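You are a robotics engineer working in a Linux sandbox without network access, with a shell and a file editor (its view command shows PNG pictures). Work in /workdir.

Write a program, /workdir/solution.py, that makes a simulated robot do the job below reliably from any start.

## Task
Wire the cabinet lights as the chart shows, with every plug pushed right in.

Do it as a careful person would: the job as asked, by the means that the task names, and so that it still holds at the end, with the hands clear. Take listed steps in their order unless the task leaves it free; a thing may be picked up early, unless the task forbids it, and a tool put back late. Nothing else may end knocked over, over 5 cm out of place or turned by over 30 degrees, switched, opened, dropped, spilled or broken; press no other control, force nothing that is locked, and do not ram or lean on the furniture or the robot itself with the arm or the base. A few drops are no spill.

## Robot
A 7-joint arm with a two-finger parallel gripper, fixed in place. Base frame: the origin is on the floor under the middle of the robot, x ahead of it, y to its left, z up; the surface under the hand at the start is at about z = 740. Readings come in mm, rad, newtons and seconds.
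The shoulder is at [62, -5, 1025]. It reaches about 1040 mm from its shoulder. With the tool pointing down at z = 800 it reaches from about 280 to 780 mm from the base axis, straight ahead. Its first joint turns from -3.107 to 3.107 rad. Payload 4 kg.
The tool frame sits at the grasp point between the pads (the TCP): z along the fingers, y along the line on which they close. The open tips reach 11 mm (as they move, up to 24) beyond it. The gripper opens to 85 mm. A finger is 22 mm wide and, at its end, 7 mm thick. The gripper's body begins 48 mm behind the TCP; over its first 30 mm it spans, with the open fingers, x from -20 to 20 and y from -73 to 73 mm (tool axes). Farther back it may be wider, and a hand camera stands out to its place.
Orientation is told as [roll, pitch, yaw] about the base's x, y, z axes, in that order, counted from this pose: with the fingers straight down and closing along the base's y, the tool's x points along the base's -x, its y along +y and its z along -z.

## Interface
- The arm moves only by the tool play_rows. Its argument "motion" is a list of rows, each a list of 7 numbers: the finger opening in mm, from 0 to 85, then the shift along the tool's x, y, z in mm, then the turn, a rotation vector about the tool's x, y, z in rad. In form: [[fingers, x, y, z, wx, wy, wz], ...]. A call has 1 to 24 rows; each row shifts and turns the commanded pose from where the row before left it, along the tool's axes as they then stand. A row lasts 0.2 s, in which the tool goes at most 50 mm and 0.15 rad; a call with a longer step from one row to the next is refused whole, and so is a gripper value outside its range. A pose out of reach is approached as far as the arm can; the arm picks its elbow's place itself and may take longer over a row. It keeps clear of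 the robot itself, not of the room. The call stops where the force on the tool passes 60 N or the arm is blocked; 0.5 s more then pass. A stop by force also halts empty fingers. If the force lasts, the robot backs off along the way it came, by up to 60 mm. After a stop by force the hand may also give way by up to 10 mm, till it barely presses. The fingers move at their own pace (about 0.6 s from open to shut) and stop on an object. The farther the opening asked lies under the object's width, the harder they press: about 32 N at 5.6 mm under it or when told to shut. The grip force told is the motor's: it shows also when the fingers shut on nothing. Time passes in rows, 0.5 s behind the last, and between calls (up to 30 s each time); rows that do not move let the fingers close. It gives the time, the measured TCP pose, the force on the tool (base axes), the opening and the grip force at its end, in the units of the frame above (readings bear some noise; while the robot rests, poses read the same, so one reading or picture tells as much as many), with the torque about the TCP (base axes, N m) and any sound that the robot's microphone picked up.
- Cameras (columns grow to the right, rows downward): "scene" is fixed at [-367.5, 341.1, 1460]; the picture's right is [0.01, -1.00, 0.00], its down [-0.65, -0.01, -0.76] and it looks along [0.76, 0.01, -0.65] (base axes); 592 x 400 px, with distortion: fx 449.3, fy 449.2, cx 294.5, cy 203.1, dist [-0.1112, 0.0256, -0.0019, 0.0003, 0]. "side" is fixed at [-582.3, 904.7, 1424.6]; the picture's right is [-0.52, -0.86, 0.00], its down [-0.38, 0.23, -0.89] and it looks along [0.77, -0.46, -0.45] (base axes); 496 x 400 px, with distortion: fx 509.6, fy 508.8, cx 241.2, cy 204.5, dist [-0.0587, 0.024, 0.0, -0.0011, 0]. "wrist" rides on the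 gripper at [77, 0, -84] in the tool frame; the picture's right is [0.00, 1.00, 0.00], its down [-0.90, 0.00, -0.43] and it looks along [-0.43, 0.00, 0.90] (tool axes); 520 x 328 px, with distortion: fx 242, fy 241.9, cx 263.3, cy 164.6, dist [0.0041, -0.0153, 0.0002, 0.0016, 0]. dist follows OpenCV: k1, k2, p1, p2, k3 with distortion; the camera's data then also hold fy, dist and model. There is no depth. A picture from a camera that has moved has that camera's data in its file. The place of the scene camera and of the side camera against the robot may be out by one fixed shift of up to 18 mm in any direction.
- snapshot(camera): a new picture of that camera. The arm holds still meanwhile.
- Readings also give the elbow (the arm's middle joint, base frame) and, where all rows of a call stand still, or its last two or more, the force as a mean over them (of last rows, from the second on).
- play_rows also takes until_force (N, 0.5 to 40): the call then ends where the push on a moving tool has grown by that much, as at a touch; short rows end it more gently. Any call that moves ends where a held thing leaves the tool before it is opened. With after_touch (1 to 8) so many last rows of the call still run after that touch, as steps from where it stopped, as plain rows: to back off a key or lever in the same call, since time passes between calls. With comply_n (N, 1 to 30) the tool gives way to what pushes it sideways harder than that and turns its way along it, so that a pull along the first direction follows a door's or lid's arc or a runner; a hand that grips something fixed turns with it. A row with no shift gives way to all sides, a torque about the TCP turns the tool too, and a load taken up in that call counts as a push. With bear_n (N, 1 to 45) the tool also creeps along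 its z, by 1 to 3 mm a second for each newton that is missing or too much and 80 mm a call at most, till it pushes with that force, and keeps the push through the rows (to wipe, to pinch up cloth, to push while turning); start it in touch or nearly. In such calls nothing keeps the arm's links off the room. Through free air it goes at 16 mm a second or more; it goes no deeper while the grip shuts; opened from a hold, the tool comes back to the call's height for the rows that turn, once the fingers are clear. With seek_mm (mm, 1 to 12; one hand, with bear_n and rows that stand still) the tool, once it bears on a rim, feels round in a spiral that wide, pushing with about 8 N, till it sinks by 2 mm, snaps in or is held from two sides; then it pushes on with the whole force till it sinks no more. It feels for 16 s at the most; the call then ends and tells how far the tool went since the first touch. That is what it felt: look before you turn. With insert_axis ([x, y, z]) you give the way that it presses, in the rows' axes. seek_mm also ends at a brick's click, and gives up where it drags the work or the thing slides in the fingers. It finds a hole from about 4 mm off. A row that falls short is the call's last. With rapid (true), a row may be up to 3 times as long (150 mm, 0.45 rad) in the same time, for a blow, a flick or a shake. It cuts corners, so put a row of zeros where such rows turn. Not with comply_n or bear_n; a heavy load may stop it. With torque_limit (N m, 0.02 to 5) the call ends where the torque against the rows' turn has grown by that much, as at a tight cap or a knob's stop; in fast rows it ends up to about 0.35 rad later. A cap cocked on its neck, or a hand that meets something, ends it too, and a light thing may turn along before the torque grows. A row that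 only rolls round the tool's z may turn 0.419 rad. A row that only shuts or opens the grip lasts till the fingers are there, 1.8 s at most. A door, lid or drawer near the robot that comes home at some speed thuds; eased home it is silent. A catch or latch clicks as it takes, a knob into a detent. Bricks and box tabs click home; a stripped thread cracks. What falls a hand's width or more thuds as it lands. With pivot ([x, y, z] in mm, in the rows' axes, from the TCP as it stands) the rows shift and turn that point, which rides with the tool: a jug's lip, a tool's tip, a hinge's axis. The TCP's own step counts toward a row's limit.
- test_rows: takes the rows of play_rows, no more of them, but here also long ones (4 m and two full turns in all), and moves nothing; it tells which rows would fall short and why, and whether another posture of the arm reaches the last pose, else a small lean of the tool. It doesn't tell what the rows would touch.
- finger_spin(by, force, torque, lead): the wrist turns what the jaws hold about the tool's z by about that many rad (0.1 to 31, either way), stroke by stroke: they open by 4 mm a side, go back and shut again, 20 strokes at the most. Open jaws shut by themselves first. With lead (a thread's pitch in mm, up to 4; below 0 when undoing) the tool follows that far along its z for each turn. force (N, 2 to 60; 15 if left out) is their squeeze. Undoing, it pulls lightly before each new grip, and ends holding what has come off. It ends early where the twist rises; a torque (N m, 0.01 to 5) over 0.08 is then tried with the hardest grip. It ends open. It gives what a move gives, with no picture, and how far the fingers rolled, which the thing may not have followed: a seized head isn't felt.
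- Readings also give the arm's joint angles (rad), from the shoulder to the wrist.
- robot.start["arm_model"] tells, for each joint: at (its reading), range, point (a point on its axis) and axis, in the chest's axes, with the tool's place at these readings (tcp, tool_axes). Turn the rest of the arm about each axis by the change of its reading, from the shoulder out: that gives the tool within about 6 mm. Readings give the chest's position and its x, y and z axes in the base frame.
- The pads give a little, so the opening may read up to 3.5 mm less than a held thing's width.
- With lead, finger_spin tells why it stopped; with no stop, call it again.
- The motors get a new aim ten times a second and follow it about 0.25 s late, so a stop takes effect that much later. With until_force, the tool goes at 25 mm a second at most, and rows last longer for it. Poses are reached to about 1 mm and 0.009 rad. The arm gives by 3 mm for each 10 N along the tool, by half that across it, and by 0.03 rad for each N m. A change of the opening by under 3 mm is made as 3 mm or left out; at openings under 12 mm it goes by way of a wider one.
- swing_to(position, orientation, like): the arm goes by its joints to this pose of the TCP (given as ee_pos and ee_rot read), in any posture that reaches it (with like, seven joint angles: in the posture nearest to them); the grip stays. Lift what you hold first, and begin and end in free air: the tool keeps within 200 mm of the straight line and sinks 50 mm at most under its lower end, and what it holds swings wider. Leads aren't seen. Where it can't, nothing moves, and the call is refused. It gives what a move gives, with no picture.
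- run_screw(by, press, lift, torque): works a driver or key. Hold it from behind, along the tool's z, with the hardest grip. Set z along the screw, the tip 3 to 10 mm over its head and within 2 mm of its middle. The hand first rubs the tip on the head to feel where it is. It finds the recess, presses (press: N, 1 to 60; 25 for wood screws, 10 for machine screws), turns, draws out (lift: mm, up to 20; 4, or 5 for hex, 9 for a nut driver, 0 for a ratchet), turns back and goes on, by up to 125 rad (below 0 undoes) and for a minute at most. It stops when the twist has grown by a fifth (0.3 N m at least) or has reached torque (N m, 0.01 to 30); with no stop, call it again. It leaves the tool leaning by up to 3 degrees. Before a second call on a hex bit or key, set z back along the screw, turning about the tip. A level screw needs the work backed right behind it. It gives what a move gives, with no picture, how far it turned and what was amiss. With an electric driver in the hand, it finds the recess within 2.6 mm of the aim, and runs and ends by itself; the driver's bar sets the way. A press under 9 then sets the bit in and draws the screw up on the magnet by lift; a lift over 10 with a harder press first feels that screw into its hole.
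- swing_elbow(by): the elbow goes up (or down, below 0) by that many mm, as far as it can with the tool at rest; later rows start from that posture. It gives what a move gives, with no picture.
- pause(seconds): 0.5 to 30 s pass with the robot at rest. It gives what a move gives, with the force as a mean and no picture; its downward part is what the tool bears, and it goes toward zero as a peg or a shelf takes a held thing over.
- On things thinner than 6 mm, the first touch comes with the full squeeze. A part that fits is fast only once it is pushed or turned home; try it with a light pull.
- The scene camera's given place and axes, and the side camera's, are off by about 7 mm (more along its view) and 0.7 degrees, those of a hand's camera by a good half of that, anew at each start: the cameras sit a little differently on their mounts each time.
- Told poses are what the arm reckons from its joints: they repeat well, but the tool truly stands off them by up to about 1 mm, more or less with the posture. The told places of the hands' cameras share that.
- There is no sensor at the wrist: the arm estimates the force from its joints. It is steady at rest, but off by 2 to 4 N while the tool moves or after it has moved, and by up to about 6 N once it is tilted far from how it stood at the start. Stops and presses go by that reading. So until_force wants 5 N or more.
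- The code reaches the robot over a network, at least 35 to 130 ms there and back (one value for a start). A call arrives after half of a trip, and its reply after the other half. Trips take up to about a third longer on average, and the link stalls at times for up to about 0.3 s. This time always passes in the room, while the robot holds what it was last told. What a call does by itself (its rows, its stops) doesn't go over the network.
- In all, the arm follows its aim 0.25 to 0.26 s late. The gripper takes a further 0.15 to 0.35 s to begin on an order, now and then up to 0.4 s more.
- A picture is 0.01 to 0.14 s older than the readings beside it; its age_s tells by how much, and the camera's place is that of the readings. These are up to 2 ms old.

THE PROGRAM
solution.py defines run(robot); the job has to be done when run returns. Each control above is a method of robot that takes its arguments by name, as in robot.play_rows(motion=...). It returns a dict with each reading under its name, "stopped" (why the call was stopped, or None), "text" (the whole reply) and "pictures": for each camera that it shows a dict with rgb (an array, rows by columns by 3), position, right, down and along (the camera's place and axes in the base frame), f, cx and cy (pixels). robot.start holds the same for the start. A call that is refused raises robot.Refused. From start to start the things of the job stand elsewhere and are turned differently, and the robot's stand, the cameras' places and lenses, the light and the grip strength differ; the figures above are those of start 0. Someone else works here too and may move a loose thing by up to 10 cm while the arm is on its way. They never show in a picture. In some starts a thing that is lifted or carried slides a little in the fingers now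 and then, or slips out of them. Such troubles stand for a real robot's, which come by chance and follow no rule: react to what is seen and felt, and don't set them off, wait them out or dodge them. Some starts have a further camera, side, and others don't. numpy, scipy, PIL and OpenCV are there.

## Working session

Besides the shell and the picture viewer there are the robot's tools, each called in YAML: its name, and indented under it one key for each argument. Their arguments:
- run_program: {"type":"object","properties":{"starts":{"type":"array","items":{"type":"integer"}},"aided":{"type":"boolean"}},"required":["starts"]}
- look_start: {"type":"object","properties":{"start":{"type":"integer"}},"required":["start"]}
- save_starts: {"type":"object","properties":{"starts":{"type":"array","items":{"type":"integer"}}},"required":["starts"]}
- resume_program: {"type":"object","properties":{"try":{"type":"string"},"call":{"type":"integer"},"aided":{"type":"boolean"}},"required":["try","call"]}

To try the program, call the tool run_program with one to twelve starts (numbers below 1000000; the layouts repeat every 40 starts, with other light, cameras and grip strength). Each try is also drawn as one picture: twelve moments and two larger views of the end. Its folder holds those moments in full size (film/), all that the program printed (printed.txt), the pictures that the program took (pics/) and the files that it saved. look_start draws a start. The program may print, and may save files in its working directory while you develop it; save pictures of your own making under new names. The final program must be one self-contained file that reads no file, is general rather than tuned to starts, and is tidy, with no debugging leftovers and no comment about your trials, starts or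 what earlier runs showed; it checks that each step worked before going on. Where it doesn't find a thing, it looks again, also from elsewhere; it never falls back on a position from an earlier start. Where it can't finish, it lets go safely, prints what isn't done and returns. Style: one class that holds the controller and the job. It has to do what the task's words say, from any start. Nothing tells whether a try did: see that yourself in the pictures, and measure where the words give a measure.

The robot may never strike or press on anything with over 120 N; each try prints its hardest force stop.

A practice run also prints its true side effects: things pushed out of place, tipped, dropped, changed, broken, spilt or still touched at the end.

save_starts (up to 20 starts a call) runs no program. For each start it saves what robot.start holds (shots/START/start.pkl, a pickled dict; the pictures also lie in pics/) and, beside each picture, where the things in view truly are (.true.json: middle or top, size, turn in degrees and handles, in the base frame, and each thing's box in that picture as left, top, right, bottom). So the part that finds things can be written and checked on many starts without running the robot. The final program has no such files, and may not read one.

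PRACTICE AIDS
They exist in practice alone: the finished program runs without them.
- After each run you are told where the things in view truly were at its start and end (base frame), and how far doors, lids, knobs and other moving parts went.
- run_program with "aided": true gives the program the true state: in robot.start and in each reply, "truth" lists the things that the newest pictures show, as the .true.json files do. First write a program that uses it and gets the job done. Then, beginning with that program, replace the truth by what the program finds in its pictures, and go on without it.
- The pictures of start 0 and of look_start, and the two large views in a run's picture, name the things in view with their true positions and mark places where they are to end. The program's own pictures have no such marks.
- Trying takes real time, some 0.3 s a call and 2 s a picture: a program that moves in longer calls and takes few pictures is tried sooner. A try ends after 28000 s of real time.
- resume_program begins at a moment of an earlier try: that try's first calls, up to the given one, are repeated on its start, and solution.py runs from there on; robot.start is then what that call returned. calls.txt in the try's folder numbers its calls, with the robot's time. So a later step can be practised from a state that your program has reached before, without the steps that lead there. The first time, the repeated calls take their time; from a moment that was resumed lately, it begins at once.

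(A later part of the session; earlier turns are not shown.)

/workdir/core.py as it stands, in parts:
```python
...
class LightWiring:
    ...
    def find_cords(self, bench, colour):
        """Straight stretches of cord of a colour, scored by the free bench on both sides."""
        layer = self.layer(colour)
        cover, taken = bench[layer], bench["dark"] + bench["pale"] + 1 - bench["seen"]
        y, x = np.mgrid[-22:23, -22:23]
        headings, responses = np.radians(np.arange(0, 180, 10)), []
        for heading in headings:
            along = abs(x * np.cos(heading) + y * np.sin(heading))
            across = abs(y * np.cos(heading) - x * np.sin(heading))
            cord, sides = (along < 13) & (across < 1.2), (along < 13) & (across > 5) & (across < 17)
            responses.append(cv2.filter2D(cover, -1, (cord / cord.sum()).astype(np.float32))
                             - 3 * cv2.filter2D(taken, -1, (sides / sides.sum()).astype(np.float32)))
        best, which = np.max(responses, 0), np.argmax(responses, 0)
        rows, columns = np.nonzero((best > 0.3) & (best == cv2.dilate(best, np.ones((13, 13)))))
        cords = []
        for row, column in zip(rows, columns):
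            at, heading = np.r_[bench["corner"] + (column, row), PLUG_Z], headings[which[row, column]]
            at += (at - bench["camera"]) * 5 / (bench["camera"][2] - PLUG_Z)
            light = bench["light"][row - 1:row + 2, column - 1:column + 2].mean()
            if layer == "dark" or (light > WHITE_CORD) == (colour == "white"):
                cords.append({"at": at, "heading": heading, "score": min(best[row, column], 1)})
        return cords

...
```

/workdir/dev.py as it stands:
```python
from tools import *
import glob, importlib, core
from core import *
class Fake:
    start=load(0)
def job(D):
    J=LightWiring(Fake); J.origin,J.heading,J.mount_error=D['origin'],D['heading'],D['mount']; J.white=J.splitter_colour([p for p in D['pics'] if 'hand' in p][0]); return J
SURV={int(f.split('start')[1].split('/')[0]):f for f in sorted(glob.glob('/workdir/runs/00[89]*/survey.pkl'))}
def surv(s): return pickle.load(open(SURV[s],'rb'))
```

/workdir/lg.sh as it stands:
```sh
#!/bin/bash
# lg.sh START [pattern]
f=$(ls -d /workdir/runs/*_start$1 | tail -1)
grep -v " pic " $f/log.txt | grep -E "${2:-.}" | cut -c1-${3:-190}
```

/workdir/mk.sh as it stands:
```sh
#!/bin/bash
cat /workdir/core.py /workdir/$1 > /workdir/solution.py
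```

```bash
cd /workdir && sed -n 800,1170p core.py
```

```text
        """The plugs that lie in the strip, where they are in the way; else all."""
        return [plug for plug in plugs if self.in_strip(plug["at"])] or plugs

    def choose_grip(self, colour, plugs):
        """The best grip on one of these plugs; if none is good, looks closer and makes room."""
        plugs = self.strays_first(plugs)
        grip = self.best_grip(plugs)

        def look_closer(plug):
            seen = self.survey_at(plug["at"] + 25 * self.way(self.heading), 220, colour)
            return self.best_grip([new for new in seen if self.apart(new, plug) < 90])

        def make_room(plug):
            same = [new for new in self.loose if self.apart(new, plug) < 8]
            return same and self.draw_apart(same[0]) and look_closer(plug)

        def take_cord(plug):
            self.survey_at(plug["at"] - 70 * self.way(plug["heading"]), 260, colour)
            return self.cord_grip(colour)

        for remedy in (look_closer, make_room, take_cord):
            for plug in plugs:
                if grip is None or grip["cost"] > 2.5:
                    grip = remedy(plug) or grip
        return grip

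    def take_lead(self, colour):
        """Searches for a loose lead of a colour, and takes it by a plug or else by its cord."""
        while self.traces:
            self.survey_at(self.traces.pop(), 260, colour)
        known = [plug for plug in self.loose if plug["colour"] == colour]
        while known:
            first = self.strays_first(known)
            best = self.best_grip(first)
            at = (best["thing"] if best else first[-1])["at"]
            known = [plug for plug in known if np.linalg.norm(plug["at"] - at) > 100]
            plugs = self.survey_at(at + 40 * self.way(self.heading), 280, colour)
            grip = self.choose_grip(colour, plugs)
            if grip:
                return self.take(grip, colour)
        for by_cord in (False, True):
            for spot in self.spots[:]:
                self.spots.append(self.spots.pop(0))
                plugs = self.survey_at(self.from_board([*spot, TABLE]), 260 if by_cord else 300, colour)
                grip = self.cord_grip(colour) if by_cord else self.choose_grip(colour, plugs)
                if grip:
                    return self.take(grip, colour)
        raise self.Unfinished(f"no {colour} lead that can be taken was found")

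    def is_stranger(self, plug):
        """Whether a plug lay there before the lead was laid down, or lies beside its own twin."""
        def alike(other):
            return other["colour"] == plug["colour"] and np.cos(other["heading"] - plug["heading"]) > 0.95

        return (any(alike(other) and self.apart(plug, other) < 15 for other in self.strangers)
                or any(alike(other) and 25 < self.apart(plug, other) < 58 for other in self.loose))

    def take_free_end(self, colour, socket):
        """Takes the other plug of the lead that is in a socket, if it is plain which that is."""
        anchor, plugs = self.from_board([SOCKETS[socket], -30, PLUG_Z]), []
        for shift in (0, -100, 90, -200) if self.traces else ():
            target = self.traces[-1] + shift * self.board_axes()[0]
            seen = self.survey_at(target, 240, colour, FAINT_SCORE)
            plugs = [old for old in plugs if all(self.apart(old, new) > 15 for new in seen)]
            plugs += [plug for plug in seen if not self.is_stranger(plug)
                      and np.linalg.norm(plug["at"] - anchor) < LEAD_LENGTH]
            best = max([plug["score"] for plug in plugs], default=0)
            if best > 0.75:
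                break
        plugs = [plug for plug in plugs if plug["score"] > best - 0.15]
        grip = self.best_grip(plugs)
        if len(plugs) != 1 or grip is None or grip["cost"] > 3:
            return False
        self.take(grip, colour)
        return True

    # --------------------------------------------------------------- carrying

    def carry(self, goal, lean=None, step=25.0, **options):
        """Moves with a lead in the fingers."""
        lean = self.lean if lean is None else lean
        for _ in range(3):
            arrived = self.move(goal, lean, step=step, **options)
            stopped = str(self.reply["stopped"])
            if "left the tool" in stopped:
                self.move(self.aim)
            if self.reply["opening"] < 0.6 * self.held["width"]:
                self.held = None
                self.traces.append(np.r_[self.tcp[:2], PLUG_Z])
                raise self.Mishap("the lead slipped out of the fingers")
            if arrived:
                return
            if "left the tool" not in stopped:
                break
        raise self.Mishap("the lead couldn't be carried on")

    def hanging_pose(self, point):
        """A pose in which the held lead hangs with its free end at a point, if in reach."""
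        heading = self.outward(point)
        for pitch in np.arange(0.35, 0.91, 0.05):
            lean = np.array([heading, pitch, 0])
            tips = point + (55 - 35 * pitch) * self.way(heading) + LEAD_LENGTH * UP
            tcp = tips - 20 * self.attitude(lean)[:, 2]
            if self.in_reach(tcp, self.attitude(lean)):
                break
        return tcp, lean

    def free_spot(self, s):
        """The clearest place in the strip to the right of s, for a plug to lie in."""
        y, x = np.mgrid[-50:51:2, -50:51:2]
        patch = np.stack([x, y, 0 * x], -1)[np.hypot(x, y) < 50]

        def cost(spot):
            point = self.from_board(spot)
            near = sum(np.linalg.norm(plug["at"] - point) < 130 for plug in self.loose)
            near += sum(np.linalg.norm(place - point) < 50 for place in self.awkward)
            return (10 * self.clutter(point + patch) + 0.5 * near + abs(spot[1] - STRIP) / 200
                    + abs(spot[0] - s - 240) / 500 + max(0, self.loops_end() + 20 - spot[0]) / 100
                    + max(0, np.linalg.norm(point - SHOULDER) - 720) / 100)

        return self.from_board(min(([s + along, STRIP + d, PLUG_Z]
                                    for along in range(140, 301, 20) for d in (0, 15)), key=cost))

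    def lift_clear(self):
        """Lifts the held lead, drawing it away from the board, till it hangs free."""
        here = np.maximum(self.to_board(self.tcp)[:2], (-np.inf, STRIP))
        nearest = np.clip(here, BOARD_BOXES[0][0:4:2], BOARD_BOXES[0][1:4:2])
        clear = nearest + (here - nearest) * max(1, 80 / (np.linalg.norm(here - nearest) + 0.1))
        front = np.array([540 if here[0] > 205 else -120, -20])
        for t in np.linspace(0, 1, 11):
            tcp, lean = self.hanging_pose(self.from_board([*clear + t * (front - clear), HANG_Z]))
            if self.in_reach(tcp, self.attitude(lean)):
                break
        self.carry(self.aim + 95 * UP, until_force=TUG)
        self.carry(tcp, lean, until_force=TUG)
        self.loose = [plug for plug in self.loose if plug["colour"] != self.held["colour"]
                      or self.apart(plug, self.held["thing"]) > 55]

    def lay_out(self, s):
        """Brings the hanging lead down at s in the strip, laying its free end in the open."""
        spot = self.free_spot(s)
        self.strangers, self.traces = self.loose[:], [spot]
        self.log("spot", self.to_board(spot).round())
        self.carry(*self.hanging_pose(np.r_[spot[:2], HANG_Z]), step=20)
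        self.carry(*self.hanging_pose(spot + 5 * UP), step=7)
        self.carry(self.from_board([s, STRIP, TABLE + 115]), (self.heading, 0, 0))

    def past_loops(self, s):
        """The next s at which a plug can lie clear of the loops, as far as its lead allows."""
        anchors = [SOCKETS[name] + 280 for name in self.plugged & set(self.sockets)]
        return max(s, min([self.loops_end(), *anchors]))

    def put_down(self):
        """Lays what is held on the bench in front of the board, and takes the hand clear."""
        if self.held is not None:
            s, d, _ = self.to_board(self.tcp)
            if (-80 < s < 500 or d < STRIP
                    or not self.in_reach(np.r_[self.tcp[:2], TRAVEL_Z], TOOL_DOWN)):
                s, d = self.past_loops(np.clip(s, -120, 560)), STRIP
            above = self.from_board([s, d, TRAVEL_Z])
            lean = (self.outward(above) + 3 if self.held["backward"] else self.heading, 0, 0)
            self.rise()
            self.move(above, lean, step=10, until_force=TOUCH)
            self.move([*self.aim[:2], TABLE + 34], step=10, until_force=TOUCH)
            self.traces.append(np.r_[self.tcp[:2], PLUG_Z])
            self.held = None
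        self.move(self.aim, opening=max(self.opening, 24))
        self.rise()

    # ---------------------------------------------------------------- plugging

    def measure_hold(self):
        """Sees where the plug lies in the fingers, and which pitch of the tool makes it level."""
        picture = self.look()
        camera = self.axes.T @ (picture["position"] - self.tcp)
        angles, across = np.arange(0.3, 0.95, 0.001), np.arange(-7, 7.01, 0.2)
        points = self.grid(camera[0] - (17 - camera[2]) * np.tan(angles), across, [17.0])
        colours = np.log(self.sample(picture, self.tcp + points @ self.axes.T) + 12)
        slopes = -7.6 * gaussian_filter1d(colours, 4, axis=1, order=1)
        x, z, pitch = np.meshgrid(np.arange(-18, 10, 0.25), np.arange(12, 31, 0.5),
                                  np.arange(-0.8, 0.81, 0.02), indexing="ij", sparse=True)
        taken, tilt = self.held["taken"], pitch - self.held["lean"][1]
        score = -(((x - taken[0]) / 8) ** 2 + ((z - taken[2] + 9 * abs(tilt)) / 3.5) ** 2
                  + (tilt / 0.6) ** 2 + 3 * abs(tilt))
        for name, (along, up, inner, outer) in HELD_EDGES.items():
            slope = slopes[(abs(across) >= inner) & (abs(across) <= outer)].mean(0)
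            edge = (np.maximum(slope.mean(1), 0) if name == "ridge"
                    else np.hypot(slope.mean(1), 3 * slope.std(1)))
            seen_at = np.arctan2(camera[0] - x + along * np.cos(pitch) + up * np.sin(pitch),
                                 z - camera[2] + along * np.sin(pitch) - up * np.cos(pitch))
            score = score + 2 * np.interp(seen_at, angles, np.log(edge + 0.04))
        i, j, k = np.unravel_index(score.argmax(), score.shape)
        x, z, pitch = x.flat[i], z.flat[j], pitch.flat[k]
        self.log("hold", taken.round(1), round(self.held["lean"][1], 2), "->", x, z, round(pitch, 2), round(score.max() / 2, 1), self.reply["opening"])
        self.held.update(offset=np.array([x, 0, z]), pitch=pitch)
        if not (self.can_plug(pitch) and -13 < x < 2.5 + 18 * min(pitch, 0) and z < 27):
            raise self.Mishap("the plug lies badly in the fingers")

    def socket_pose(self, socket, d, lift=0.0):
        """The pose that has the held plug level, with its middle at d on the socket's axis."""
        lean = (self.heading, self.held["pitch"], 0)
        offset = self.attitude(lean) @ (self.held["offset"] * (1, 0, 1))
        return self.from_board([SOCKETS[socket], d, SOCKET_Z + lift]) - offset, lean

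    def push(self, socket, lift=0.0):
        """Pushes the held plug in; tells whether it snapped, and how far from home it seems."""
        for force in PUSHES:
            loaded = self.move(*self.socket_pose(socket, 26, lift), step=2.6, until_force=force)
            snapped = "snap" in str(self.reply.get("heard"))
            self.log("stop", force, loaded, str(self.reply["stopped"])[:44], (self.board_axes() @ self.force).round(), round(self.measured_lean()[1] - self.held["pitch"], 3))
            if loaded:
                self.move(self.tcp, step=10)
            off = (self.to_board(self.tcp + self.axes @ self.held["offset"])
                   - (SOCKETS[socket], -PLUG_FRONT, SOCKET_Z))
            self.log("push", socket, lift, "snap" if snapped else None, off.round(1), (self.board_axes() @ self.force).round(), self.reply["opening"], np.round(self.reply["joint angles"], 1))
            if snapped or off[1] < -6.5 or abs(off[2] - lift) > 4:
                break
        return snapped, np.linalg.norm(off)

    def let_go(self):
        self.held = None
        self.move(self.aim, opening=24)
        self.move(self.aim + 35 * UP, step=12)

    def insert(self, socket):
        """Brings the held plug to a socket and pushes it home."""
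        before = self.from_board([SOCKETS[socket], STRIP - 4, SOCKET_Z + 27])
        upright = (self.heading, 0, 0)
        self.carry(before + 39 * UP, upright)
        for attempt, lift in enumerate((0, 0, -2.5, 2.5)):
            self.carry(before, upright, step=15)
            self.measure_hold()
            self.carry(*self.socket_pose(socket, -35, lift), step=12)
            snapped, off = self.push(socket, lift)
            if snapped or (attempt > 0 and off < 3.5) or self.reply["opening"] < 8:
                self.let_go()
                if not snapped and not self.press_home(socket):
                    self.traces.append(self.from_board([SOCKETS[socket], -50, PLUG_Z]))
                    raise self.Mishap("the plug didn't stay in")
                self.plugged.add(socket)
                return
            self.carry(*self.socket_pose(socket, -35, lift), step=6)
        raise self.Mishap("the plug didn't find the socket")

    def plug_gap(self, bench, socket):
        """How far a socket's plug stands out from home; None if there is no plug."""
        layer = "dark" if socket in CHART[0] else "pale"
        d, across = np.mgrid[-52:-4:0.5, -13:13.1:0.5]
        points = self.from_board(np.stack([SOCKETS[socket] + across, d, 0 * d + SOCKET_Z], -1))
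        cover, seen = self.at(bench, layer, points), self.at(bench, "seen", points) > 0.99
        sight = self.board_axes() @ (points[48, 26] - bench["camera"])
        smear = 7 * sight[1::-1] / -sight[2]
        gaps, misfits = np.arange(-2, 10, 0.25), []
        for gap in gaps:
            outside = self.plug_outline(d + HOME_SEEN + gap, across, smear)
            misfits.append(np.mean((expit(-outside / 0.6) - cover)[seen] ** 2))
        gap, body = gaps[np.argmin(misfits)], seen & (abs(d + 18) < 8) & (abs(across) < 5)
        self.log("gap", socket, gap, round(min(misfits), 3), round(float(cover[body].mean()), 2), body.sum())
        return gap if body.sum() > 100 and cover[body].mean() > 0.7 else None

    def looks_home(self, bench, socket):
        gap = self.plug_gap(bench, socket)
        return gap is not None and gap < 1.8

    def view_sockets(self, s):
        self.travel(self.from_board([s, 10, TABLE + 135]), (self.heading, 0, 0), WIDE)
        return self.bench_map(self.look(), SOCKET_Z)

    def grip_in_socket(self, socket):
        """Takes hold of a plug that is in a socket."""
        lean = np.array([self.heading, 0, 0])
        at = self.from_board([SOCKETS[socket], -PLUG_FRONT, SOCKET_Z])
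        tcp = at - GRIP_BACK * self.way(self.heading) + (TIPS - 4) * UP
        if not (self.travel(tcp + 45 * UP, lean, 24)
                and self.move(tcp, lean, step=5, until_force=TOUCH)):
            raise self.Mishap("the fingers didn't get round the plug")
        self.shut({"thing": {"colour": None, "at": at}, "colour": None, "lean": lean,
                   "ready": True, "backward": False}, at)

    def press_home(self, socket):
        """Grips a socket's plug anew and presses it in straight; False if no plug is there."""
        if self.plug_gap(self.view_sockets(SOCKETS[socket]), socket) is None:
            return False
        try:
            self.grip_in_socket(socket)
            self.push(socket)
        except self.Mishap as mishap:
            print(f"{socket}: {mishap}")
        self.let_go()
        return True

    def unplug(self, socket):
        """Pulls a plug out of its socket and keeps it in the fingers."""
        self.grip_in_socket(socket)
        self.plugged.discard(socket)
        self.carry(*self.socket_pose(socket, -65), step=4)

    # ------------------------------------------------------------------ the job

    def advance(self, colour, first, second):
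        """Does the next step in wiring a lead: one plug goes in, or is laid ready for that."""
        taken, socket = self.plugged & {first, second}, first
        if taken == {first} and self.take_free_end(colour, first):
            socket = second
            self.carry(self.aim + 70 * UP)
        else:
            if taken:
                self.awkward += self.traces
                self.unplug(*taken)
            else:
                self.take_lead(colour)
            if not self.held["backward"]:
                s = SOCKETS[first]
                self.lift_clear()
                self.lay_out(s if self.held["ready"] else self.past_loops(s))
        if self.held["ready"]:
            self.insert(socket)
        else:
            self.put_down()

    def connect(self, colour, first, second):
        """Wires one lead between two sockets, trying again after a mishap."""
        self.sockets, self.traces, self.awkward = (first, second), [], []
        for _ in range(TRIES):
            if {first, second} <= self.plugged:
                return
            try:
                self.advance(colour, first, second)
            except self.Mishap as mishap:
                print(f"{colour} lead: {mishap}")
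                self.log("MISHAP", mishap)
                self.put_down()
            except self.Unfinished as trouble:
                print(f"{colour} lead: {trouble}")
                return

    def inspect(self):
        """Looks along the row of plugs, and sees to those that don't look home."""
        names = list(SOCKETS)
        for group in (names[:3], names[3:7], names[7:]):
            bench = self.view_sockets(np.mean([SOCKETS[name] for name in group]))
            for name in self.plugged & set(group):
                if (not self.looks_home(bench, name)
                        and not self.looks_home(self.view_sockets(SOCKETS[name]), name)
                        and not self.press_home(name)):
                    self.plugged.discard(name)

    def work(self):
        try:
            self.find_board()
            self.measure_board()
            for _ in range(ROUNDS):
                for line in CHART:
                    self.connect(*line)
                self.inspect()
                if len(self.plugged) == len(SOCKETS):
                    break
        except (self.Unfinished, self.Mishap, self.robot.Refused) as trouble:
            print(f"Stopped: {trouble}")
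            self.put_down()
        self.rise(TABLE + 220)
        for colour, first, second in CHART:
            if not {first, second} <= self.plugged:
                print(f"Not done: {colour} lead from {first} to {second}")

    def log(self, *words):
        pass
```

```bash
cd /workdir && python - <<'E'
s=open('core.py').read()
old="""            responses.append(cv2.filter2D(cover, -1, (cord / cord.sum()).astype(np.float32))
                             - 3 * cv2.filter2D(taken, -1, (sides / sides.sum()).astype(np.float32)))
"""
new="""            on = cv2.filter2D(cover, -1, (cord / cord.sum()).astype(np.float32))
            beside = cv2.filter2D(taken, -1, (sides / sides.sum()).astype(np.float32))
            responses.append((on > 0.6) * (on - 3 * beside))
"""
assert old in s
open('core.py','w').write(s.replace(old,new))
E
./mk.sh t_slip2.py && python -c "import solution"
```

```text
(no output)
```

run_program:
  starts: [2,3,4,5,7,9,11,16]

```text
start 2: the program ran to its end; ended at 329 s after 157 calls; force stops 0; side effects: none; picture: runs/026_start2/film.png
truly, at the start (base frame, mm): black light lead middle [226.0, 607.0, 743.0]; black light plug middle [325.0, 672.0, 747.0], turned -75.0 degrees; black light plug middle [336.0, 629.0, 747.0], turned -75.0 degrees; grey light lead middle [573.0, 11.0, 744.0]; grey light plug middle [564.0, 129.0, 747.0], turned -6.0 degrees; grey light plug middle [608.0, 120.0, 747.0], turned -7.0 degrees; white light lead middle [106.0, 508.0, 743.0]; white light plug middle [111.0, 624.0, 747.0], turned -14.0 degrees; white light plug middle [154.0, 614.0, 747.0], turned -14.0 degrees; white light lead middle [632.0, -31.0, 744.0]; white light plug middle [680.0, 73.0, 747.0], turned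 -32.0 degrees; white light plug middle [716.0, 51.0, 747.0], turned -35.0 degrees; white light lead middle [731.0, 145.0, 743.0]; white light plug middle [815.0, 224.0, 747.0], turned -58.0 degrees; white light plug middle [839.0, 187.0, 747.0], turned -58.0 degrees
truly, at the end (base frame, mm): black light lead middle [200.0, 367.0, 777.0]; black light plug middle [302.0, 420.0, 789.0], turned 135.0 degrees; black light plug middle [266.0, 456.0, 789.0], turned -45.0 degrees; grey light lead middle [255.0, 327.0, 764.0]; grey light plug middle [327.0, 395.0, 789.0], turned 135.0 degrees; grey light plug middle [357.0, 365.0, 789.0], turned 135.0 degrees; white light lead middle [106.0, 508.0, 743.0]; white light plug middle [111.0, 624.0, 747.0], turned -14.0 degrees; white light plug middle [154.0, 614.0, 747.0], turned -14.0 degrees; white light lead middle [563.0, 114.0, 743.0]; white light plug middle [661.0, 87.0, 747.0], turned -125.0 degrees; white light plug middle [676.0, 62.0, 747.0], turned -109.0 degrees; white light lead middle [731.0, 145.0, 743.0]; white light plug middle [815.0, 224.0, 747.0], turned -58.0 degrees; white light plug middle [839.0, 187.0, 747.0], turned -58.0 degrees; wiring chart middle [649.0, 495.0, 873.0], turned -40.0 degrees
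black lead: the lead slipped out of the fingers
grey lead: the lead slipped out of the fingers
plugged 4 pics 33

start 3: the program ran to its end; ended at 626 s after 264 calls; force stops 0; side effects: none; picture: runs/026_start3/film.png
truly, at the start (base frame, mm): black light lead middle [190.0, 349.0, 742.0]; black light plug middle [256.0, 446.0, 747.0], turned -45.0 degrees; black light plug middle [287.0, 414.0, 747.0], turned -45.0 degrees; grey light lead middle [608.0, 115.0, 743.0]; grey light plug middle [688.0, 200.0, 747.0], turned -54.0 degrees; grey light plug middle [714.0, 164.0, 747.0], turned -54.0 degrees; white light lead middle [218.0, 601.0, 743.0]; white light plug middle [243.0, 715.0, 747.0], turned -23.0 degrees; white light plug middle [283.0, 697.0, 747.0], turned -23.0 degrees; white light lead middle [740.0, 130.0, 743.0]; white light plug middle [846.0, 182.0, 747.0], turned -82.0 degrees; white light plug middle [852.0, 139.0, 747.0], turned -82.0 degrees; white light lead middle [694.0, -149.0, 743.0]; white light plug middle [700.0, -33.0, 747.0], turned -14.0 degrees; white light plug middle [743.0, -43.0, 747.0], turned -14.0 degrees
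truly, at the end (base frame, mm): black light lead middle [328.0, 376.0, 755.0]; black light plug middle [266.0, 456.0, 789.0], turned 135.0 degrees; black light plug middle [361.0, 257.0, 750.0], turned -68.0 degrees; grey light lead middle [281.0, 289.0, 774.0]; grey light plug middle [327.0, 395.0, 789.0], turned 135.0 degrees; grey light plug middle [357.0, 365.0, 789.0], turned -45.0 degrees; white light lead middle [218.0, 601.0, 743.0]; white light lead middle [740.0, 130.0, 743.0]; white light plug middle [846.0, 182.0, 747.0], turned -82.0 degrees; white light plug middle [852.0, 139.0, 747.0], turned -82.0 degrees; white light lead middle [694.0, -149.0, 743.0]; white light plug middle [700.0, -33.0, 747.0], turned -14.0 degrees; white light plug middle [743.0, -43.0, 747.0], turned -14.0 degrees; wiring chart middle [655.0, 564.0, 873.0], turned -37.0 degrees
black lead: the lead slipped out of the fingers
black lead: the lead slipped out of the fingers
black lead: the fingers didn't shut on the lead as expected
black lead: the fingers didn't shut on the lead as expected
grey lead: the lead slipped out of the fingers
Not done: black lead from driver OUT to sensor IN
plugged 3 pics 68

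start 4: the program ran to its end; ended at 382 s after 186 calls; force stops 0; side effects: none; picture: runs/026_start4/film.png
truly, at the start (base frame, mm): black light lead middle [194.0, 641.0, 743.0]; black light plug middle [299.0, 691.0, 747.0], turned -76.0 degrees; black light plug middle [310.0, 649.0, 747.0], turned -76.0 degrees; grey light lead middle [502.0, 117.0, 743.0]; grey light plug middle [596.0, 186.0, 747.0], turned -64.0 degrees; grey light plug middle [615.0, 146.0, 747.0], turned -64.0 degrees; white light lead middle [39.0, 558.0, 743.0]; white light plug middle [101.0, 657.0, 747.0], turned -43.0 degrees; white light plug middle [133.0, 627.0, 747.0], turned -43.0 degrees; white light lead middle [666.0, 116.0, 743.0]; white light plug middle [662.0, 233.0, 747.0], turned -9.0 degrees; white light plug middle [705.0, 226.0, 747.0], turned -9.0 degrees; white light lead middle [593.0, -47.0, 743.0]; white light plug middle [696.0, 7.0, 747.0], turned -73.0 degrees; white light plug middle [709.0, -35.0, 747.0], turned -73.0 degrees; wiring chart middle [639.0, 507.0, 873.0], turned -46.0 degrees
truly, at the end (base frame, mm): black light lead middle [153.0, 449.0, 774.0]; black light plug middle [266.0, 456.0, 789.0], turned 152.0 degrees; black light plug middle [230.0, 492.0, 789.0], turned 130.0 degrees; grey light lead middle [227.0, 339.0, 774.0]; grey light plug middle [322.0, 401.0, 789.0], turned 135.0 degrees; grey light plug middle [292.0, 430.0, 789.0], turned -45.0 degrees; white light lead middle [157.0, 500.0, 743.0]; white light plug middle [102.0, 668.0, 747.0], turned 21.0 degrees; white light plug middle [304.0, 405.0, 747.0], turned -118.0 degrees; white light lead middle [666.0, 115.0, 743.0]; white light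 plug middle [660.0, 230.0, 747.0], turned -14.0 degrees; white light plug middle [705.0, 226.0, 747.0], turned -9.0 degrees; white light lead middle [593.0, -47.0, 743.0]; white light plug middle [696.0, 7.0, 747.0], turned -73.0 degrees; white light plug middle [709.0, -35.0, 747.0], turned -73.0 degrees; wiring chart middle [639.0, 507.0, 873.0], turned -46.0 degrees
black lead: the lead slipped out of the fingers
grey lead: the lead slipped out of the fingers
push splitter IN 0.0 None [-0.1  0.1 -0. ]
push splitter IN 0.0 None [-0.2  2.1 -2.4]
plugged 4 pics 41

start 5: the program ran to its end; ended at 374 s after 176 calls; force stops 0; side effects: none; picture: runs/026_start5/film.png
truly, at the start (base frame, mm): black light lead middle [258.0, 700.0, 743.0]; black light plug middle [344.0, 756.0, 747.0], turned -47.0 degrees; black light plug middle [374.0, 724.0, 747.0], turned -47.0 degrees; grey light lead middle [428.0, 201.0, 743.0]; grey light plug middle [539.0, 238.0, 747.0], turned -82.0 degrees; grey light plug middle [544.0, 194.0, 747.0], turned -82.0 degrees; white light lead middle [17.0, 689.0, 743.0]; white light plug middle [50.0, 801.0, 747.0], turned -27.0 degrees; white light plug middle [89.0, 780.0, 747.0], turned -27.0 degrees; white light lead middle [728.0, 176.0, 743.0]; white light plug middle [727.0, 292.0, 747.0], turned -10.0 degrees; white light plug middle [770.0, 284.0, 747.0], turned -10.0 degrees; white light lead middle [698.0, 19.0, 743.0]; white light plug middle [715.0, 134.0, 747.0], turned -20.0 degrees; white light plug middle [757.0, 119.0, 747.0], turned -20.0 degrees
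truly, at the end (base frame, mm): black light lead middle [119.0, 526.0, 769.0]; black light plug middle [195.0, 598.0, 789.0], turned 102.0 degrees; black light plug middle [231.0, 562.0, 789.0], turned -45.0 degrees; grey light lead middle [212.0, 445.0, 767.0]; grey light plug middle [257.0, 536.0, 789.0], turned -45.0 degrees; grey light plug middle [286.0, 507.0, 789.0], turned 135.0 degrees; white light lead middle [17.0, 689.0, 743.0]; white light plug middle [50.0, 801.0, 747.0], turned -27.0 degrees; white light plug middle [89.0, 780.0, 747.0], turned -27.0 degrees; white light lead middle [728.0, 176.0, 743.0]; white light plug middle [727.0, 292.0, 747.0], turned -10.0 degrees; white light plug middle [770.0, 284.0, 747.0], turned -10.0 degrees; white light lead middle [698.0, 19.0, 743.0]; white light plug middle [715.0, 134.0, 747.0], turned -20.0 degrees; white light plug middle [757.0, 119.0, 747.0], turned -20.0 degrees; wiring chart middle [659.0, 609.0, 873.0], turned -62.0 degrees
black lead: the lead slipped out of the fingers
grey lead: the lead slipped out of the fingers
plugged 4 pics 40

start 7: the program ran to its end; ended at 434 s after 205 calls; force stops 0; side effects: none; picture: runs/026_start7/film.png
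truly, at the start (base frame, mm): black light lead middle [390.0, 280.0, 743.0]; black light plug middle [506.0, 283.0, 747.0], turned -99.0 degrees; black light plug middle [499.0, 239.0, 747.0], turned -99.0 degrees; grey light lead middle [417.0, -284.0, 743.0]; grey light plug middle [533.0, -298.0, 747.0], turned -108.0 degrees; grey light plug middle [519.0, -340.0, 747.0], turned -108.0 degrees; white light lead middle [463.0, 300.0, 743.0]; white light plug middle [580.0, 304.0, 747.0], turned -98.0 degrees; white light plug middle [571.0, 261.0, 747.0], turned -98.0 degrees; white light lead middle [510.0, -361.0, 743.0]; white light plug middle [629.0, -368.0, 747.0], turned -123.0 degrees; white light plug middle [606.0, -405.0, 747.0], turned -123.0 degrees; white light lead middle [371.0, -564.0, 743.0]; white light plug middle [477.0, -517.0, 747.0], turned -77.0 degrees; white light plug middle [487.0, -560.0, 747.0], turned -77.0 degrees; wiring chart middle [776.0, 49.0, 873.0], turned -86.0 degrees
truly, at the end (base frame, mm): black light lead middle [301.0, 167.0, 764.0]; black light plug middle [411.0, 185.0, 789.0], turned -90.0 degrees; black light plug middle [411.0, 134.0, 789.0], turned -90.0 degrees; grey light lead middle [303.0, 96.0, 776.0]; grey light plug middle [410.0, 56.0, 790.0], turned 90.0 degrees; grey light plug middle [411.0, 98.0, 789.0], turned -90.0 degrees; white light lead middle [465.0, 300.0, 743.0]; white light plug middle [580.0, 304.0, 747.0], turned -98.0 degrees; white light plug middle [575.0, 257.0, 747.0], turned -99.0 degrees; white light lead middle [329.0, -7.0, 750.0]; white light plug middle [310.0, -124.0, 747.0], turned 135.0 degrees; white light plug middle [436.0, -18.0, 748.0], turned -107.0 degrees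; white light lead middle [371.0, -564.0, 743.0]; white light plug middle [477.0, -517.0, 747.0], turned -77.0 degrees; white light plug middle [487.0, -560.0, 747.0], turned -77.0 degrees; wiring chart middle [776.0, 49.0, 873.0], turned -86.0 degrees
black lead: the lead slipped out of the fingers
grey lead: the lead slipped out of the fingers
plugged 4 pics 44

start 9: the program ran to its end; ended at 287 s after 136 calls; force stops 0; side effects: none; picture: runs/026_start9/film.png
truly, at the start (base frame, mm): black light lead middle [149.0, 571.0, 743.0]; black light plug middle [230.0, 657.0, 747.0], turned -58.0 degrees; black light plug middle [253.0, 620.0, 747.0], turned -58.0 degrees; grey light lead middle [622.0, 223.0, 744.0]; grey light plug middle [708.0, 304.0, 747.0], turned -63.0 degrees; grey light plug middle [728.0, 265.0, 747.0], turned -63.0 degrees; white light lead middle [-8.0, 584.0, 743.0]; white light plug middle [99.0, 630.0, 747.0], turned -78.0 degrees; white light plug middle [108.0, 587.0, 747.0], turned -78.0 degrees; white light lead middle [679.0, 201.0, 743.0]; white light plug middle [789.0, 237.0, 747.0], turned -83.0 degrees; white light plug middle [795.0, 193.0, 747.0], turned -83.0 degrees; white light lead middle [659.0, 29.0, 743.0]; white light plug middle [715.0, 131.0, 747.0], turned -39.0 degrees; white light plug middle [749.0, 103.0, 747.0], turned -39.0 degrees
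truly, at the end (base frame, mm): black light lead middle [171.0, 396.0, 762.0]; black light plug middle [230.0, 492.0, 789.0], turned -45.0 degrees; black light plug middle [266.0, 456.0, 789.0], turned -45.0 degrees; grey light lead middle [226.0, 339.0, 774.0]; grey light plug middle [292.0, 430.0, 789.0], turned 135.0 degrees; grey light plug middle [322.0, 401.0, 789.0], turned -45.0 degrees; white light lead middle [-8.0, 584.0, 743.0]; white light plug middle [99.0, 630.0, 747.0], turned -78.0 degrees; white light plug middle [108.0, 587.0, 747.0], turned -78.0 degrees; white light lead middle [679.0, 201.0, 743.0]; white light plug middle [789.0, 237.0, 747.0], turned -83.0 degrees; white light plug middle [795.0, 193.0, 747.0], turned -83.0 degrees; white light lead middle [659.0, 29.0, 743.0]; white light plug middle [715.0, 131.0, 747.0], turned -39.0 degrees; white light plug middle [749.0, 103.0, 747.0], turned -39.0 degrees; wiring chart middle [677.0, 593.0, 873.0], turned -58.0 degrees
black lead: the lead slipped out of the fingers
grey lead: the lead slipped out of the fingers
plugged 4 pics 29

start 11: the program ran to its end; ended at 614 s after 274 calls; force stops 0; side effects: none; picture: runs/026_start11/film.png
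truly, at the start (base frame, mm): black light lead middle [438.0, 199.0, 743.0]; black light plug middle [554.0, 192.0, 747.0], turned -104.0 degrees; black light plug middle [543.0, 149.0, 747.0], turned -104.0 degrees; grey light lead middle [391.0, -420.0, 743.0]; grey light plug middle [491.0, -381.0, 747.0], turned -64.0 degrees; grey light plug middle [510.0, -421.0, 747.0], turned -64.0 degrees; white light lead middle [467.0, 306.0, 743.0]; white light plug middle [583.0, 296.0, 747.0], turned -106.0 degrees; white light plug middle [571.0, 254.0, 747.0], turned -106.0 degrees; white light lead middle [319.0, -468.0, 743.0]; white light plug middle [435.0, -469.0, 747.0], turned -101.0 degrees; white light plug middle [427.0, -512.0, 747.0], turned -101.0 degrees; white light lead middle [291.0, -657.0, 743.0]; white light plug middle [390.0, -597.0, 747.0], turned -69.0 degrees; white light plug middle [406.0, -638.0, 747.0], turned -69.0 degrees
truly, at the end (base frame, mm): black light lead middle [323.0, 22.0, 763.0]; black light plug middle [410.0, 85.0, 789.0], turned 129.0 degrees; black light plug middle [411.0, 34.0, 789.0], turned -90.0 degrees; grey light lead middle [307.0, -3.0, 764.0]; grey light plug middle [411.0, -2.0, 789.0], turned 170.0 degrees; grey light plug middle [411.0, -44.0, 789.0], turned -13.0 degrees; white light lead middle [467.0, 306.0, 743.0]; white light plug middle [583.0, 296.0, 747.0], turned -106.0 degrees; white light plug middle [571.0, 254.0, 747.0], turned -106.0 degrees; white light lead middle [319.0, -468.0, 743.0]; white light plug middle [435.0, -469.0, 747.0], turned -101.0 degrees; white light plug middle [427.0, -512.0, 747.0], turned -101.0 degrees; white light lead middle [291.0, -657.0, 743.0]; white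 light plug middle [390.0, -597.0, 747.0], turned -69.0 degrees; white light plug middle [406.0, -638.0, 747.0], turned -69.0 degrees; wiring chart middle [718.0, -230.0, 873.0], turned -98.0 degrees
black lead: the lead slipped out of the fingers
black lead: the fingers didn't shut on the lead as expected
grey lead: the lead slipped out of the fingers
plugged 4 pics 73

start 16: the program ran to its end; ended at 644 s after 291 calls; force stops 0; side effects: none; picture: runs/026_start16/film.png
truly, at the start (base frame, mm): black light lead middle [196.0, 489.0, 743.0]; black light plug middle [256.0, 589.0, 747.0], turned -42.0 degrees; black light plug middle [289.0, 559.0, 747.0], turned -42.0 degrees; grey light lead middle [598.0, 86.0, 743.0]; grey light plug middle [675.0, 173.0, 747.0], turned -52.0 degrees; grey light plug middle [702.0, 138.0, 747.0], turned -52.0 degrees; white light lead middle [162.0, 675.0, 743.0]; white light plug middle [264.0, 731.0, 747.0], turned -72.0 degrees; white light plug middle [277.0, 689.0, 747.0], turned -72.0 degrees; white light lead middle [668.0, 43.0, 743.0]; white light plug middle [749.0, 127.0, 747.0], turned -55.0 degrees; white light plug middle [775.0, 90.0, 747.0], turned -55.0 degrees; white light lead middle [824.0, 22.0, 743.0]; white light plug middle [872.0, 128.0, 747.0], turned -35.0 degrees; white light plug middle [908.0, 103.0, 747.0], turned -35.0 degrees
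truly, at the end (base frame, mm): black light lead middle [248.0, 394.0, 771.0]; black light plug middle [337.0, 456.0, 789.0], turned 62.0 degrees; black light plug middle [301.0, 492.0, 789.0], turned -45.0 degrees; grey light lead middle [332.0, 345.0, 782.0]; grey light plug middle [363.0, 430.0, 789.0], turned 160.0 degrees; grey light plug middle [392.0, 401.0, 789.0], turned 135.0 degrees; white light lead middle [162.0, 675.0, 743.0]; white light plug middle [264.0, 731.0, 747.0], turned -72.0 degrees; white light plug middle [277.0, 689.0, 747.0], turned -72.0 degrees; white light lead middle [668.0, 43.0, 743.0]; white light plug middle [749.0, 127.0, 747.0], turned -55.0 degrees; white light plug middle [775.0, 90.0, 747.0], turned -55.0 degrees; white light lead middle [824.0, 22.0, 743.0]; white light plug middle [872.0, 128.0, 747.0], turned -35.0 degrees; white light plug middle [908.0, 103.0, 747.0], turned -35.0 degrees; wiring chart middle [607.0, 649.0, 873.0], turned -65.0 degrees
black lead: the lead slipped out of the fingers
grey lead: the lead slipped out of the fingers
grey lead: the lead can't be taken as it was seen
plugged 4 pics 74
```

```bash
cd /workdir; cp core.py tmp/core_v8.py; ./lg.sh 3 'DROP|MISHAP|grasp|shut|draw|put_down|push|spot|posture|survey' 210 | head -100
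```

```text
36 survey [-89. 113. 956.] [('w', -157.0, 168.0, 22, 0.99), ('w', -198.0, 152.0, 23, 0.98)]
41 survey [555.  94. 963.] [('w', 606.0, 202.0, -36, 0.99), ('w', 641.0, 176.0, -37, 0.98), ('g', 480.0, 103.0, -9, 0.98), ('g', 524.0, 95.0, -9, 0.96)]
45 survey [200. -86. 955.] [('b', 45.0, -29.0, 1, 0.98), ('b', 1.0, -29.0, 0, 0.97)]
49 survey [ 45. -32. 842.] [('b', 45.0, -29.0, 0, 0.99), ('b', 1.0, -29.0, 0, 0.98)]
49 grasp black [ 45. -29. 747.] [7.06 0.   0.  ] 30 10.2 -0.39
56 shut 14.0 [-4.9 -0.1 20. ] [ 1.  -0.4 -1. ]
74 DROP driver OUT 1 [  37.  -45. 1163.]
77 MISHAP the lead slipped out of the fingers
77 put_down [  36.  -45. 1163.] False None None 0.0 [ 1. -0. -2.]
80 survey [ 36. -47. 916.] [('b', 190.0, -128.0, -107, 0.46), ('b', 174.0, -124.0, 70, 0.45)]
85 survey [518. -66. 956.] [('g', 480.0, 102.0, -8, 0.96), ('w', 640.0, 176.0, -36, 0.96), ('w', 604.0, 202.0, -35, 0.93), ('g', 524.0, 96.0, -9, 0.95), ('w', 655.0, -53.0, 30, 0.84), ('w', 693.0, -31.0, 31, 0.
91 survey [-109.  -65.  956.] [('w', -157.0, 169.0, 21, 0.94), ('w', -197.0, 151.0, 22, 0.94)]
97 survey [705.  32. 977.] [('w', 639.0, 177.0, -36, 0.98), ('w', 604.0, 203.0, -36, 0.98), ('w', 692.0, -30.0, 31, 0.95), ('g', 523.0, 97.0, -8, 0.9)]
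102 survey [100. 164. 955.] [('w', -158.0, 168.0, 25, 0.76), ('w', 20.0, 226.0, 93, 0.55)]
106 survey [338. 164. 956.] [('w', 606.0, 201.0, -39, 0.89), ('w', 641.0, 174.0, -39, 0.88), ('g', 481.0, 102.0, -10, 0.75), ('g', 525.0, 94.0, -9, 0.46)]
111 survey [-257.   40.  959.] [('w', -197.0, 151.0, 21, 0.98), ('w', -156.0, 168.0, 20, 0.97), ('b', 29.0, -43.0, 167, 0.56)]
114 survey [-89. 115. 956.] [('w', -157.0, 168.0, 22, 0.98), ('w', -198.0, 152.0, 23, 0.97), ('w', 58.0, 447.0, -5, 0.49)]
120 survey [553.  94. 965.] [('w', 604.0, 202.0, -36, 0.98), ('g', 480.0, 102.0, -9, 0.98), ('w', 640.0, 175.0, -36, 0.97), ('g', 523.0, 95.0, -9, 0.95)]
125 survey [201. -86. 955.] [('b', 133.0, -106.0, -121, 0.49), ('b', 121.0, -97.0, 58, 0.45)]
129 survey [519. -54. 916.] [('g', 480.0, 103.0, -8, 0.95), ('w', 605.0, 202.0, -35, 0.93), ('w', 642.0, 177.0, 143, 0.89), ('g', 524.0, 95.0, -8, 0.87), ('w', 655.0, -53.0, 30, 0.85), ('w', 693.0, -31.0, 30, 0
134 survey [453. -61. 840.] [('g', 481.0, 104.0, -9, 0.86), ('w', 655.0, -53.0, 32, 0.69)]
134 grasp None [497. -70. 742.] [0.52 0.   0.  ] 16 40.3 2.34
143 shut 2.7 [ 0.5 -0.4 22.1] [ 0.4  0.8 -1.8]
163 MISHAP the lead slipped out of the fingers
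163 put_down [ 518.  -42. 1238.] False None None 1.6 [ 1. -2. -2.]
167 survey [518. -45. 916.] [('g', 488.0, -76.0, -30, 0.96), ('w', 604.0, 201.0, -35, 0.93), ('g', 430.0, -106.0, -18, 0.93), ('w', 654.0, -54.0, 30, 0.85), ('w', 692.0, -31.0, 30, 0.82)]
172 survey [-111.  -65.  956.] [('w', -157.0, 169.0, 21, 0.96), ('w', -198.0, 151.0, 21, 0.92), ('b', 31.0, -38.0, 45, 0.67)]
175 survey [ 29.  -4. 876.] [('b', 31.0, -39.0, 45, 0.59)]
178 survey [ 80. -91. 916.] []
184 survey [ 92. -79. 840.] [('b', 112.0, -96.0, -119, 0.48)]
184 grasp None [ 83. -80. 742.] [1.92 0.   0.  ] 16 25.7 1.82
191 shut 2.7 [ 0.1  0.4 22.6] [ 0.3 -0.2 -0.2]
211 spot [240. -85. 747.]
221 put_down [  1. -85. 854.] True None None 2.7 [ 2.  0. -1.]
231 survey [  1. -89. 916.] [('b', -28.0, -20.0, -12, 0.91), ('b', 19.0, -21.0, -30, 0.86)]
235 survey [241. -90. 915.] [('b', 17.0, -20.0, -51, 0.94), ('b', -29.0, -20.0, -21, 0.85), ('g', 434.0, -106.0, -20, 0.49)]
239 survey [-27.  11. 936.] [('b', 21.0, -21.0, -27, 0.98), ('b', -27.0, -20.0, -12, 0.93)]
241 survey [ 21.  13. 876.] [('b', 20.0, -21.0, -30, 0.93), ('b', -27.0, -21.0, -14, 0.91)]
243 survey [-27.  14. 876.] [('b', 21.0, -21.0, -26, 0.93), ('b', -28.0, -21.0, -12, 0.91)]
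246 survey [-12. -87. 916.] [('w', -158.0, 171.0, 22, 0.94), ('b', -28.0, -20.0, -12, 0.93), ('b', 20.0, -20.0, -30, 0.89)]
250 survey [  14. -129.  839.] [('b', -29.0, -20.0, -12, 0.81), ('b', 20.0, -16.0, -41, 0.81)]
250 grasp None [  2. -72. 742.] [0.87 0.   0.  ] 16 25.0 1.33
260 shut 1.6 [-0.2  1.  23.5] [1.  0.6 0.1]
280 spot [240. -85. 747.]
290 put_down [ -1. -85. 854.] True None None 1.6 [ 1. -1. -0.]
300 survey [ -1. -89. 916.] [('b', 130.0, -104.0, -86, 0.94), ('b', 14.0, -41.0, -84, 0.94)]
304 survey [240. -88. 915.] [('b', 128.0, -104.0, -86, 0.92), ('b', 12.0, -41.0, -85, 0.91), ('g', 436.0, -105.0, -22, 0.54), ('g', 495.0, -75.0, -38, 0.46)]
306 survey [127. -73. 936.] [('b', 129.0, -104.0, -87, 0.98), ('b', 13.0, -40.0, -83, 0.94)]
311 survey [ 125. -105.  842.] [('b', 131.0, -104.0, -89, 0.92)]
311 grasp black [ 131. -104.  747.] [5.51 0.   0.  ] 30 47.7 -0.32
318 shut 14.0 [-4.   0.7 19.7] [0.4 0.8 0.3]
338 spot [240. -85. 747.]
354 push driver OUT 0 snap [ 1.2  0.9 -0.1] [ 2. -1.  1.] 14.0 [ 0.8  0.9 -0.7  1.4 -2.6 -1.1 -0.7]
360 survey [239. -83. 896.] [('b', 209.0, -85.0, 159, 1.0), ('g', 436.0, -105.0, -26, 0.49)]
368 survey [210. -82. 841.] [('b', 210.0, -88.0, 158, 0.91)]
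368 grasp black [210. -88. 747.] [3.53 0.   0.  ] 30 44.0 -0.37
374 shut 19.1 [-3.5 -0.2 20.6] [ 0.9 -0.6  0.4]
374 MISHAP the fingers didn't shut on the lead as expected
374 put_down [211. -85. 768.] False None None 19.1 [ 1. -1.  0.]
382 survey [241. -82. 896.] [('b', 209.0, -85.0, 158, 0.94), ('g', 436.0, -105.0, -27, 0.5)]
388 survey [210. -82. 842.] [('b', 209.0, -88.0, 158, 0.94)]
388 grasp black [209. -88. 747.] [3.55 0.   0.  ] 30 44.0 1.57
395 shut 19.1 [-4.1  0.1 20. ] [ 0.  -0.9  1.4]
395 MISHAP the fingers didn't shut on the lead as expected
395 put_down [211. -84. 767.] False None None 19.1 [ 0. -1.  1.]
405 survey [704.  35. 978.] [('w', 639.0, 174.0, -36, 0.98), ('w', 604.0, 200.0, -36, 0.97)]
410 survey [ 99. 165. 954.] [('w', -158.0, 167.0, 25, 0.74), ('w', 20.0, 226.0, 94, 0.54)]
413 survey [340. 165. 957.] [('w', 606.0, 201.0, -39, 0.89), ('w', 642.0, 175.0, -39, 0.88)]
418 survey [-259.   37.  955.] [('w', -198.0, 152.0, 20, 0.98), ('w', -157.0, 168.0, 21, 0.97)]
421 survey [-90. 114. 955.] [('w', -157.0, 168.0, 22, 0.98), ('w', -198.0, 151.0, 23, 0.97), ('w', 25.0, 227.0, 82, 0.48)]
427 survey [553.  95. 965.] [('w', 605.0, 202.0, -36, 0.98), ('w', 640.0, 175.0, -37, 0.98)]
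431 survey [200. -85. 955.] [('b', 210.0, -86.0, 157, 0.93), ('g', 435.0, -105.0, -20, 0.46)]
436 survey [519. -66. 955.] [('g', 488.0, -75.0, -30, 0.96), ('w', 640.0, 176.0, -36, 0.95), ('w', 605.0, 202.0, -36, 0.94), ('g', 431.0, -105.0, -19, 0.92), ('w', 693.0, -31.0, 30, 0.84), ('w', 655.0, -53.0, 2
440 survey [486. -79. 842.] [('g', 431.0, -104.0, -18, 0.95), ('g', 489.0, -74.0, -30, 0.94)]
440 grasp grey [489. -74. 747.] [6.55 0.   0.  ] 30 19.9 -0.35
447 shut 14.0 [-4.2  0.5 20.2] [ 1.2  0.4 -0.8]
467 spot [347. -85. 747.]
472 DROP sensor OUT 3 [ 361.  -53. 1176.]
476 MISHAP the lead slipped out of the fingers
476 put_down [ 361.  -53. 1176.] False None None 0.0 [ 0. -0.  1.]
479 survey [361. -57. 915.] [('g', 349.0, -59.0, 26, 0.96), ('b', 208.0, -87.0, 160, 0.92), ('g', 352.0, -98.0, 49, 0.78)]
481 survey [347. -90. 916.] [('g', 350.0, -58.0, 26, 0.93), ('b', 208.0, -86.0, 160, 0.92), ('g', 352.0, -97.0, 48, 0.8)]
483 survey [352. -66. 936.] [('g', 349.0, -59.0, 27, 0.97), ('b', 208.0, -86.0, 159, 0.93), ('g', 351.0, -98.0, 49, 0.81), ('w', 656.0, -54.0, 31, 0.73)]
488 survey [ 360. -105.  842.] [('g', 348.0, -59.0, 27, 0.88), ('g', 349.0, -96.0, 47, 0.77)]
488 grasp grey [349. -96. 747.] [7.89 0.4  0.  ] 23 4.4 2.85
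494 shut 14.0 [-3.8  0.4 25.7] [ 0.6 -1.8 -0.2]
514 spot [270. -85. 747.]
522 put_down [ 91. -86. 854.] True None None 14.0 [ 1. -1.  0.]
533 survey [ 91. -89. 915.] [('g', 97.0, -85.0, 20, 0.98), ('b', 210.0, -85.0, 158, 0.94), ('g', 247.0, -106.0, -40, 0.8)]
536 survey [269. -89. 916.] [('g', 245.0, -106.0, -39, 0.98), ('b', 209.0, -85.0, 159, 0.94), ('g', 94.0, -85.0, 23, 0.67)]
539 survey [246. -76. 935.] [('g', 245.0, -106.0, -39, 0.97), ('b', 209.0, -86.0, 159, 0.99), ('g', 94.0, -84.0, 25, 0.75)]
542 survey [ 243. -109.  842.] [('g', 246.0, -105.0, -39, 0.96), ('b', 210.0, -84.0, 157, 0.94), ('g', 94.0, -84.0, 23, 0.8)]
542 grasp grey [ 246. -105.  747.] [6.39 0.   0.  ] 30 5.3 -0.14
549 shut 14.0 [-3.1  0.1 19.9] [ 1.6 -0.6  0.5]
569 spot [347. -85. 747.]
588 push sensor OUT 0 snap [ 1.1  2.8 -1.4] [ 2. -2. -1.] 14.0 [ 0.5  0.9 -0.8  1.7 -2.4 -0.9 -0.8]
593 survey [347. -82. 896.] [('g', 313.0, -105.0, -86, 0.95), ('b', 208.0, -86.0, 161, 0.96)]
598 survey [ 309. -105.  842.] [('b', 209.0, -87.0, 159, 0.95), ('g', 316.0, -106.0, -86, 0.89)]
598 grasp grey [ 316. -106.  747.] [5.58 0.   0.  ] 30 48.3 -0.31
604 shut 14.0 [-4.1 -0.  20. ] [ 1.3  1.3 -0.1]
```

```bash
cd /workdir && cat pv.py && python pv.py 3 80 129 134 368
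```

```text
# pv.py START t1 t2 ... : pictures nearest those times, from the latest run of START (or RUN_startN)
import sys
from dev import *
d=sys.argv[1]; d='runs/'+d if 'start' in d else sorted(glob.glob(f'runs/*_start{d}'))[-1]
D=pickle.load(open(d+'/survey.pkl','rb')); ims=[]
crop='c' in sys.argv
for t in [a for a in sys.argv[2:] if a!='c']:
    p=min(D['pics'],key=lambda p:abs(p['t']-float(t))); im=np.ascontiguousarray(p['rgb'][::-1,::-1])
    if crop: im=cv2.resize(im[10:200,185:335],None,fx=2.5,fy=2.5,interpolation=cv2.INTER_CUBIC)
    cv2.putText(im,f"{p['t']:.0f}",(5,im.shape[0]-6),0,.6,(255,0,0),2); ims.append(im)
grid(ims,5 if crop else 3,'tmp/a.png',1 if crop else 1.15)
```

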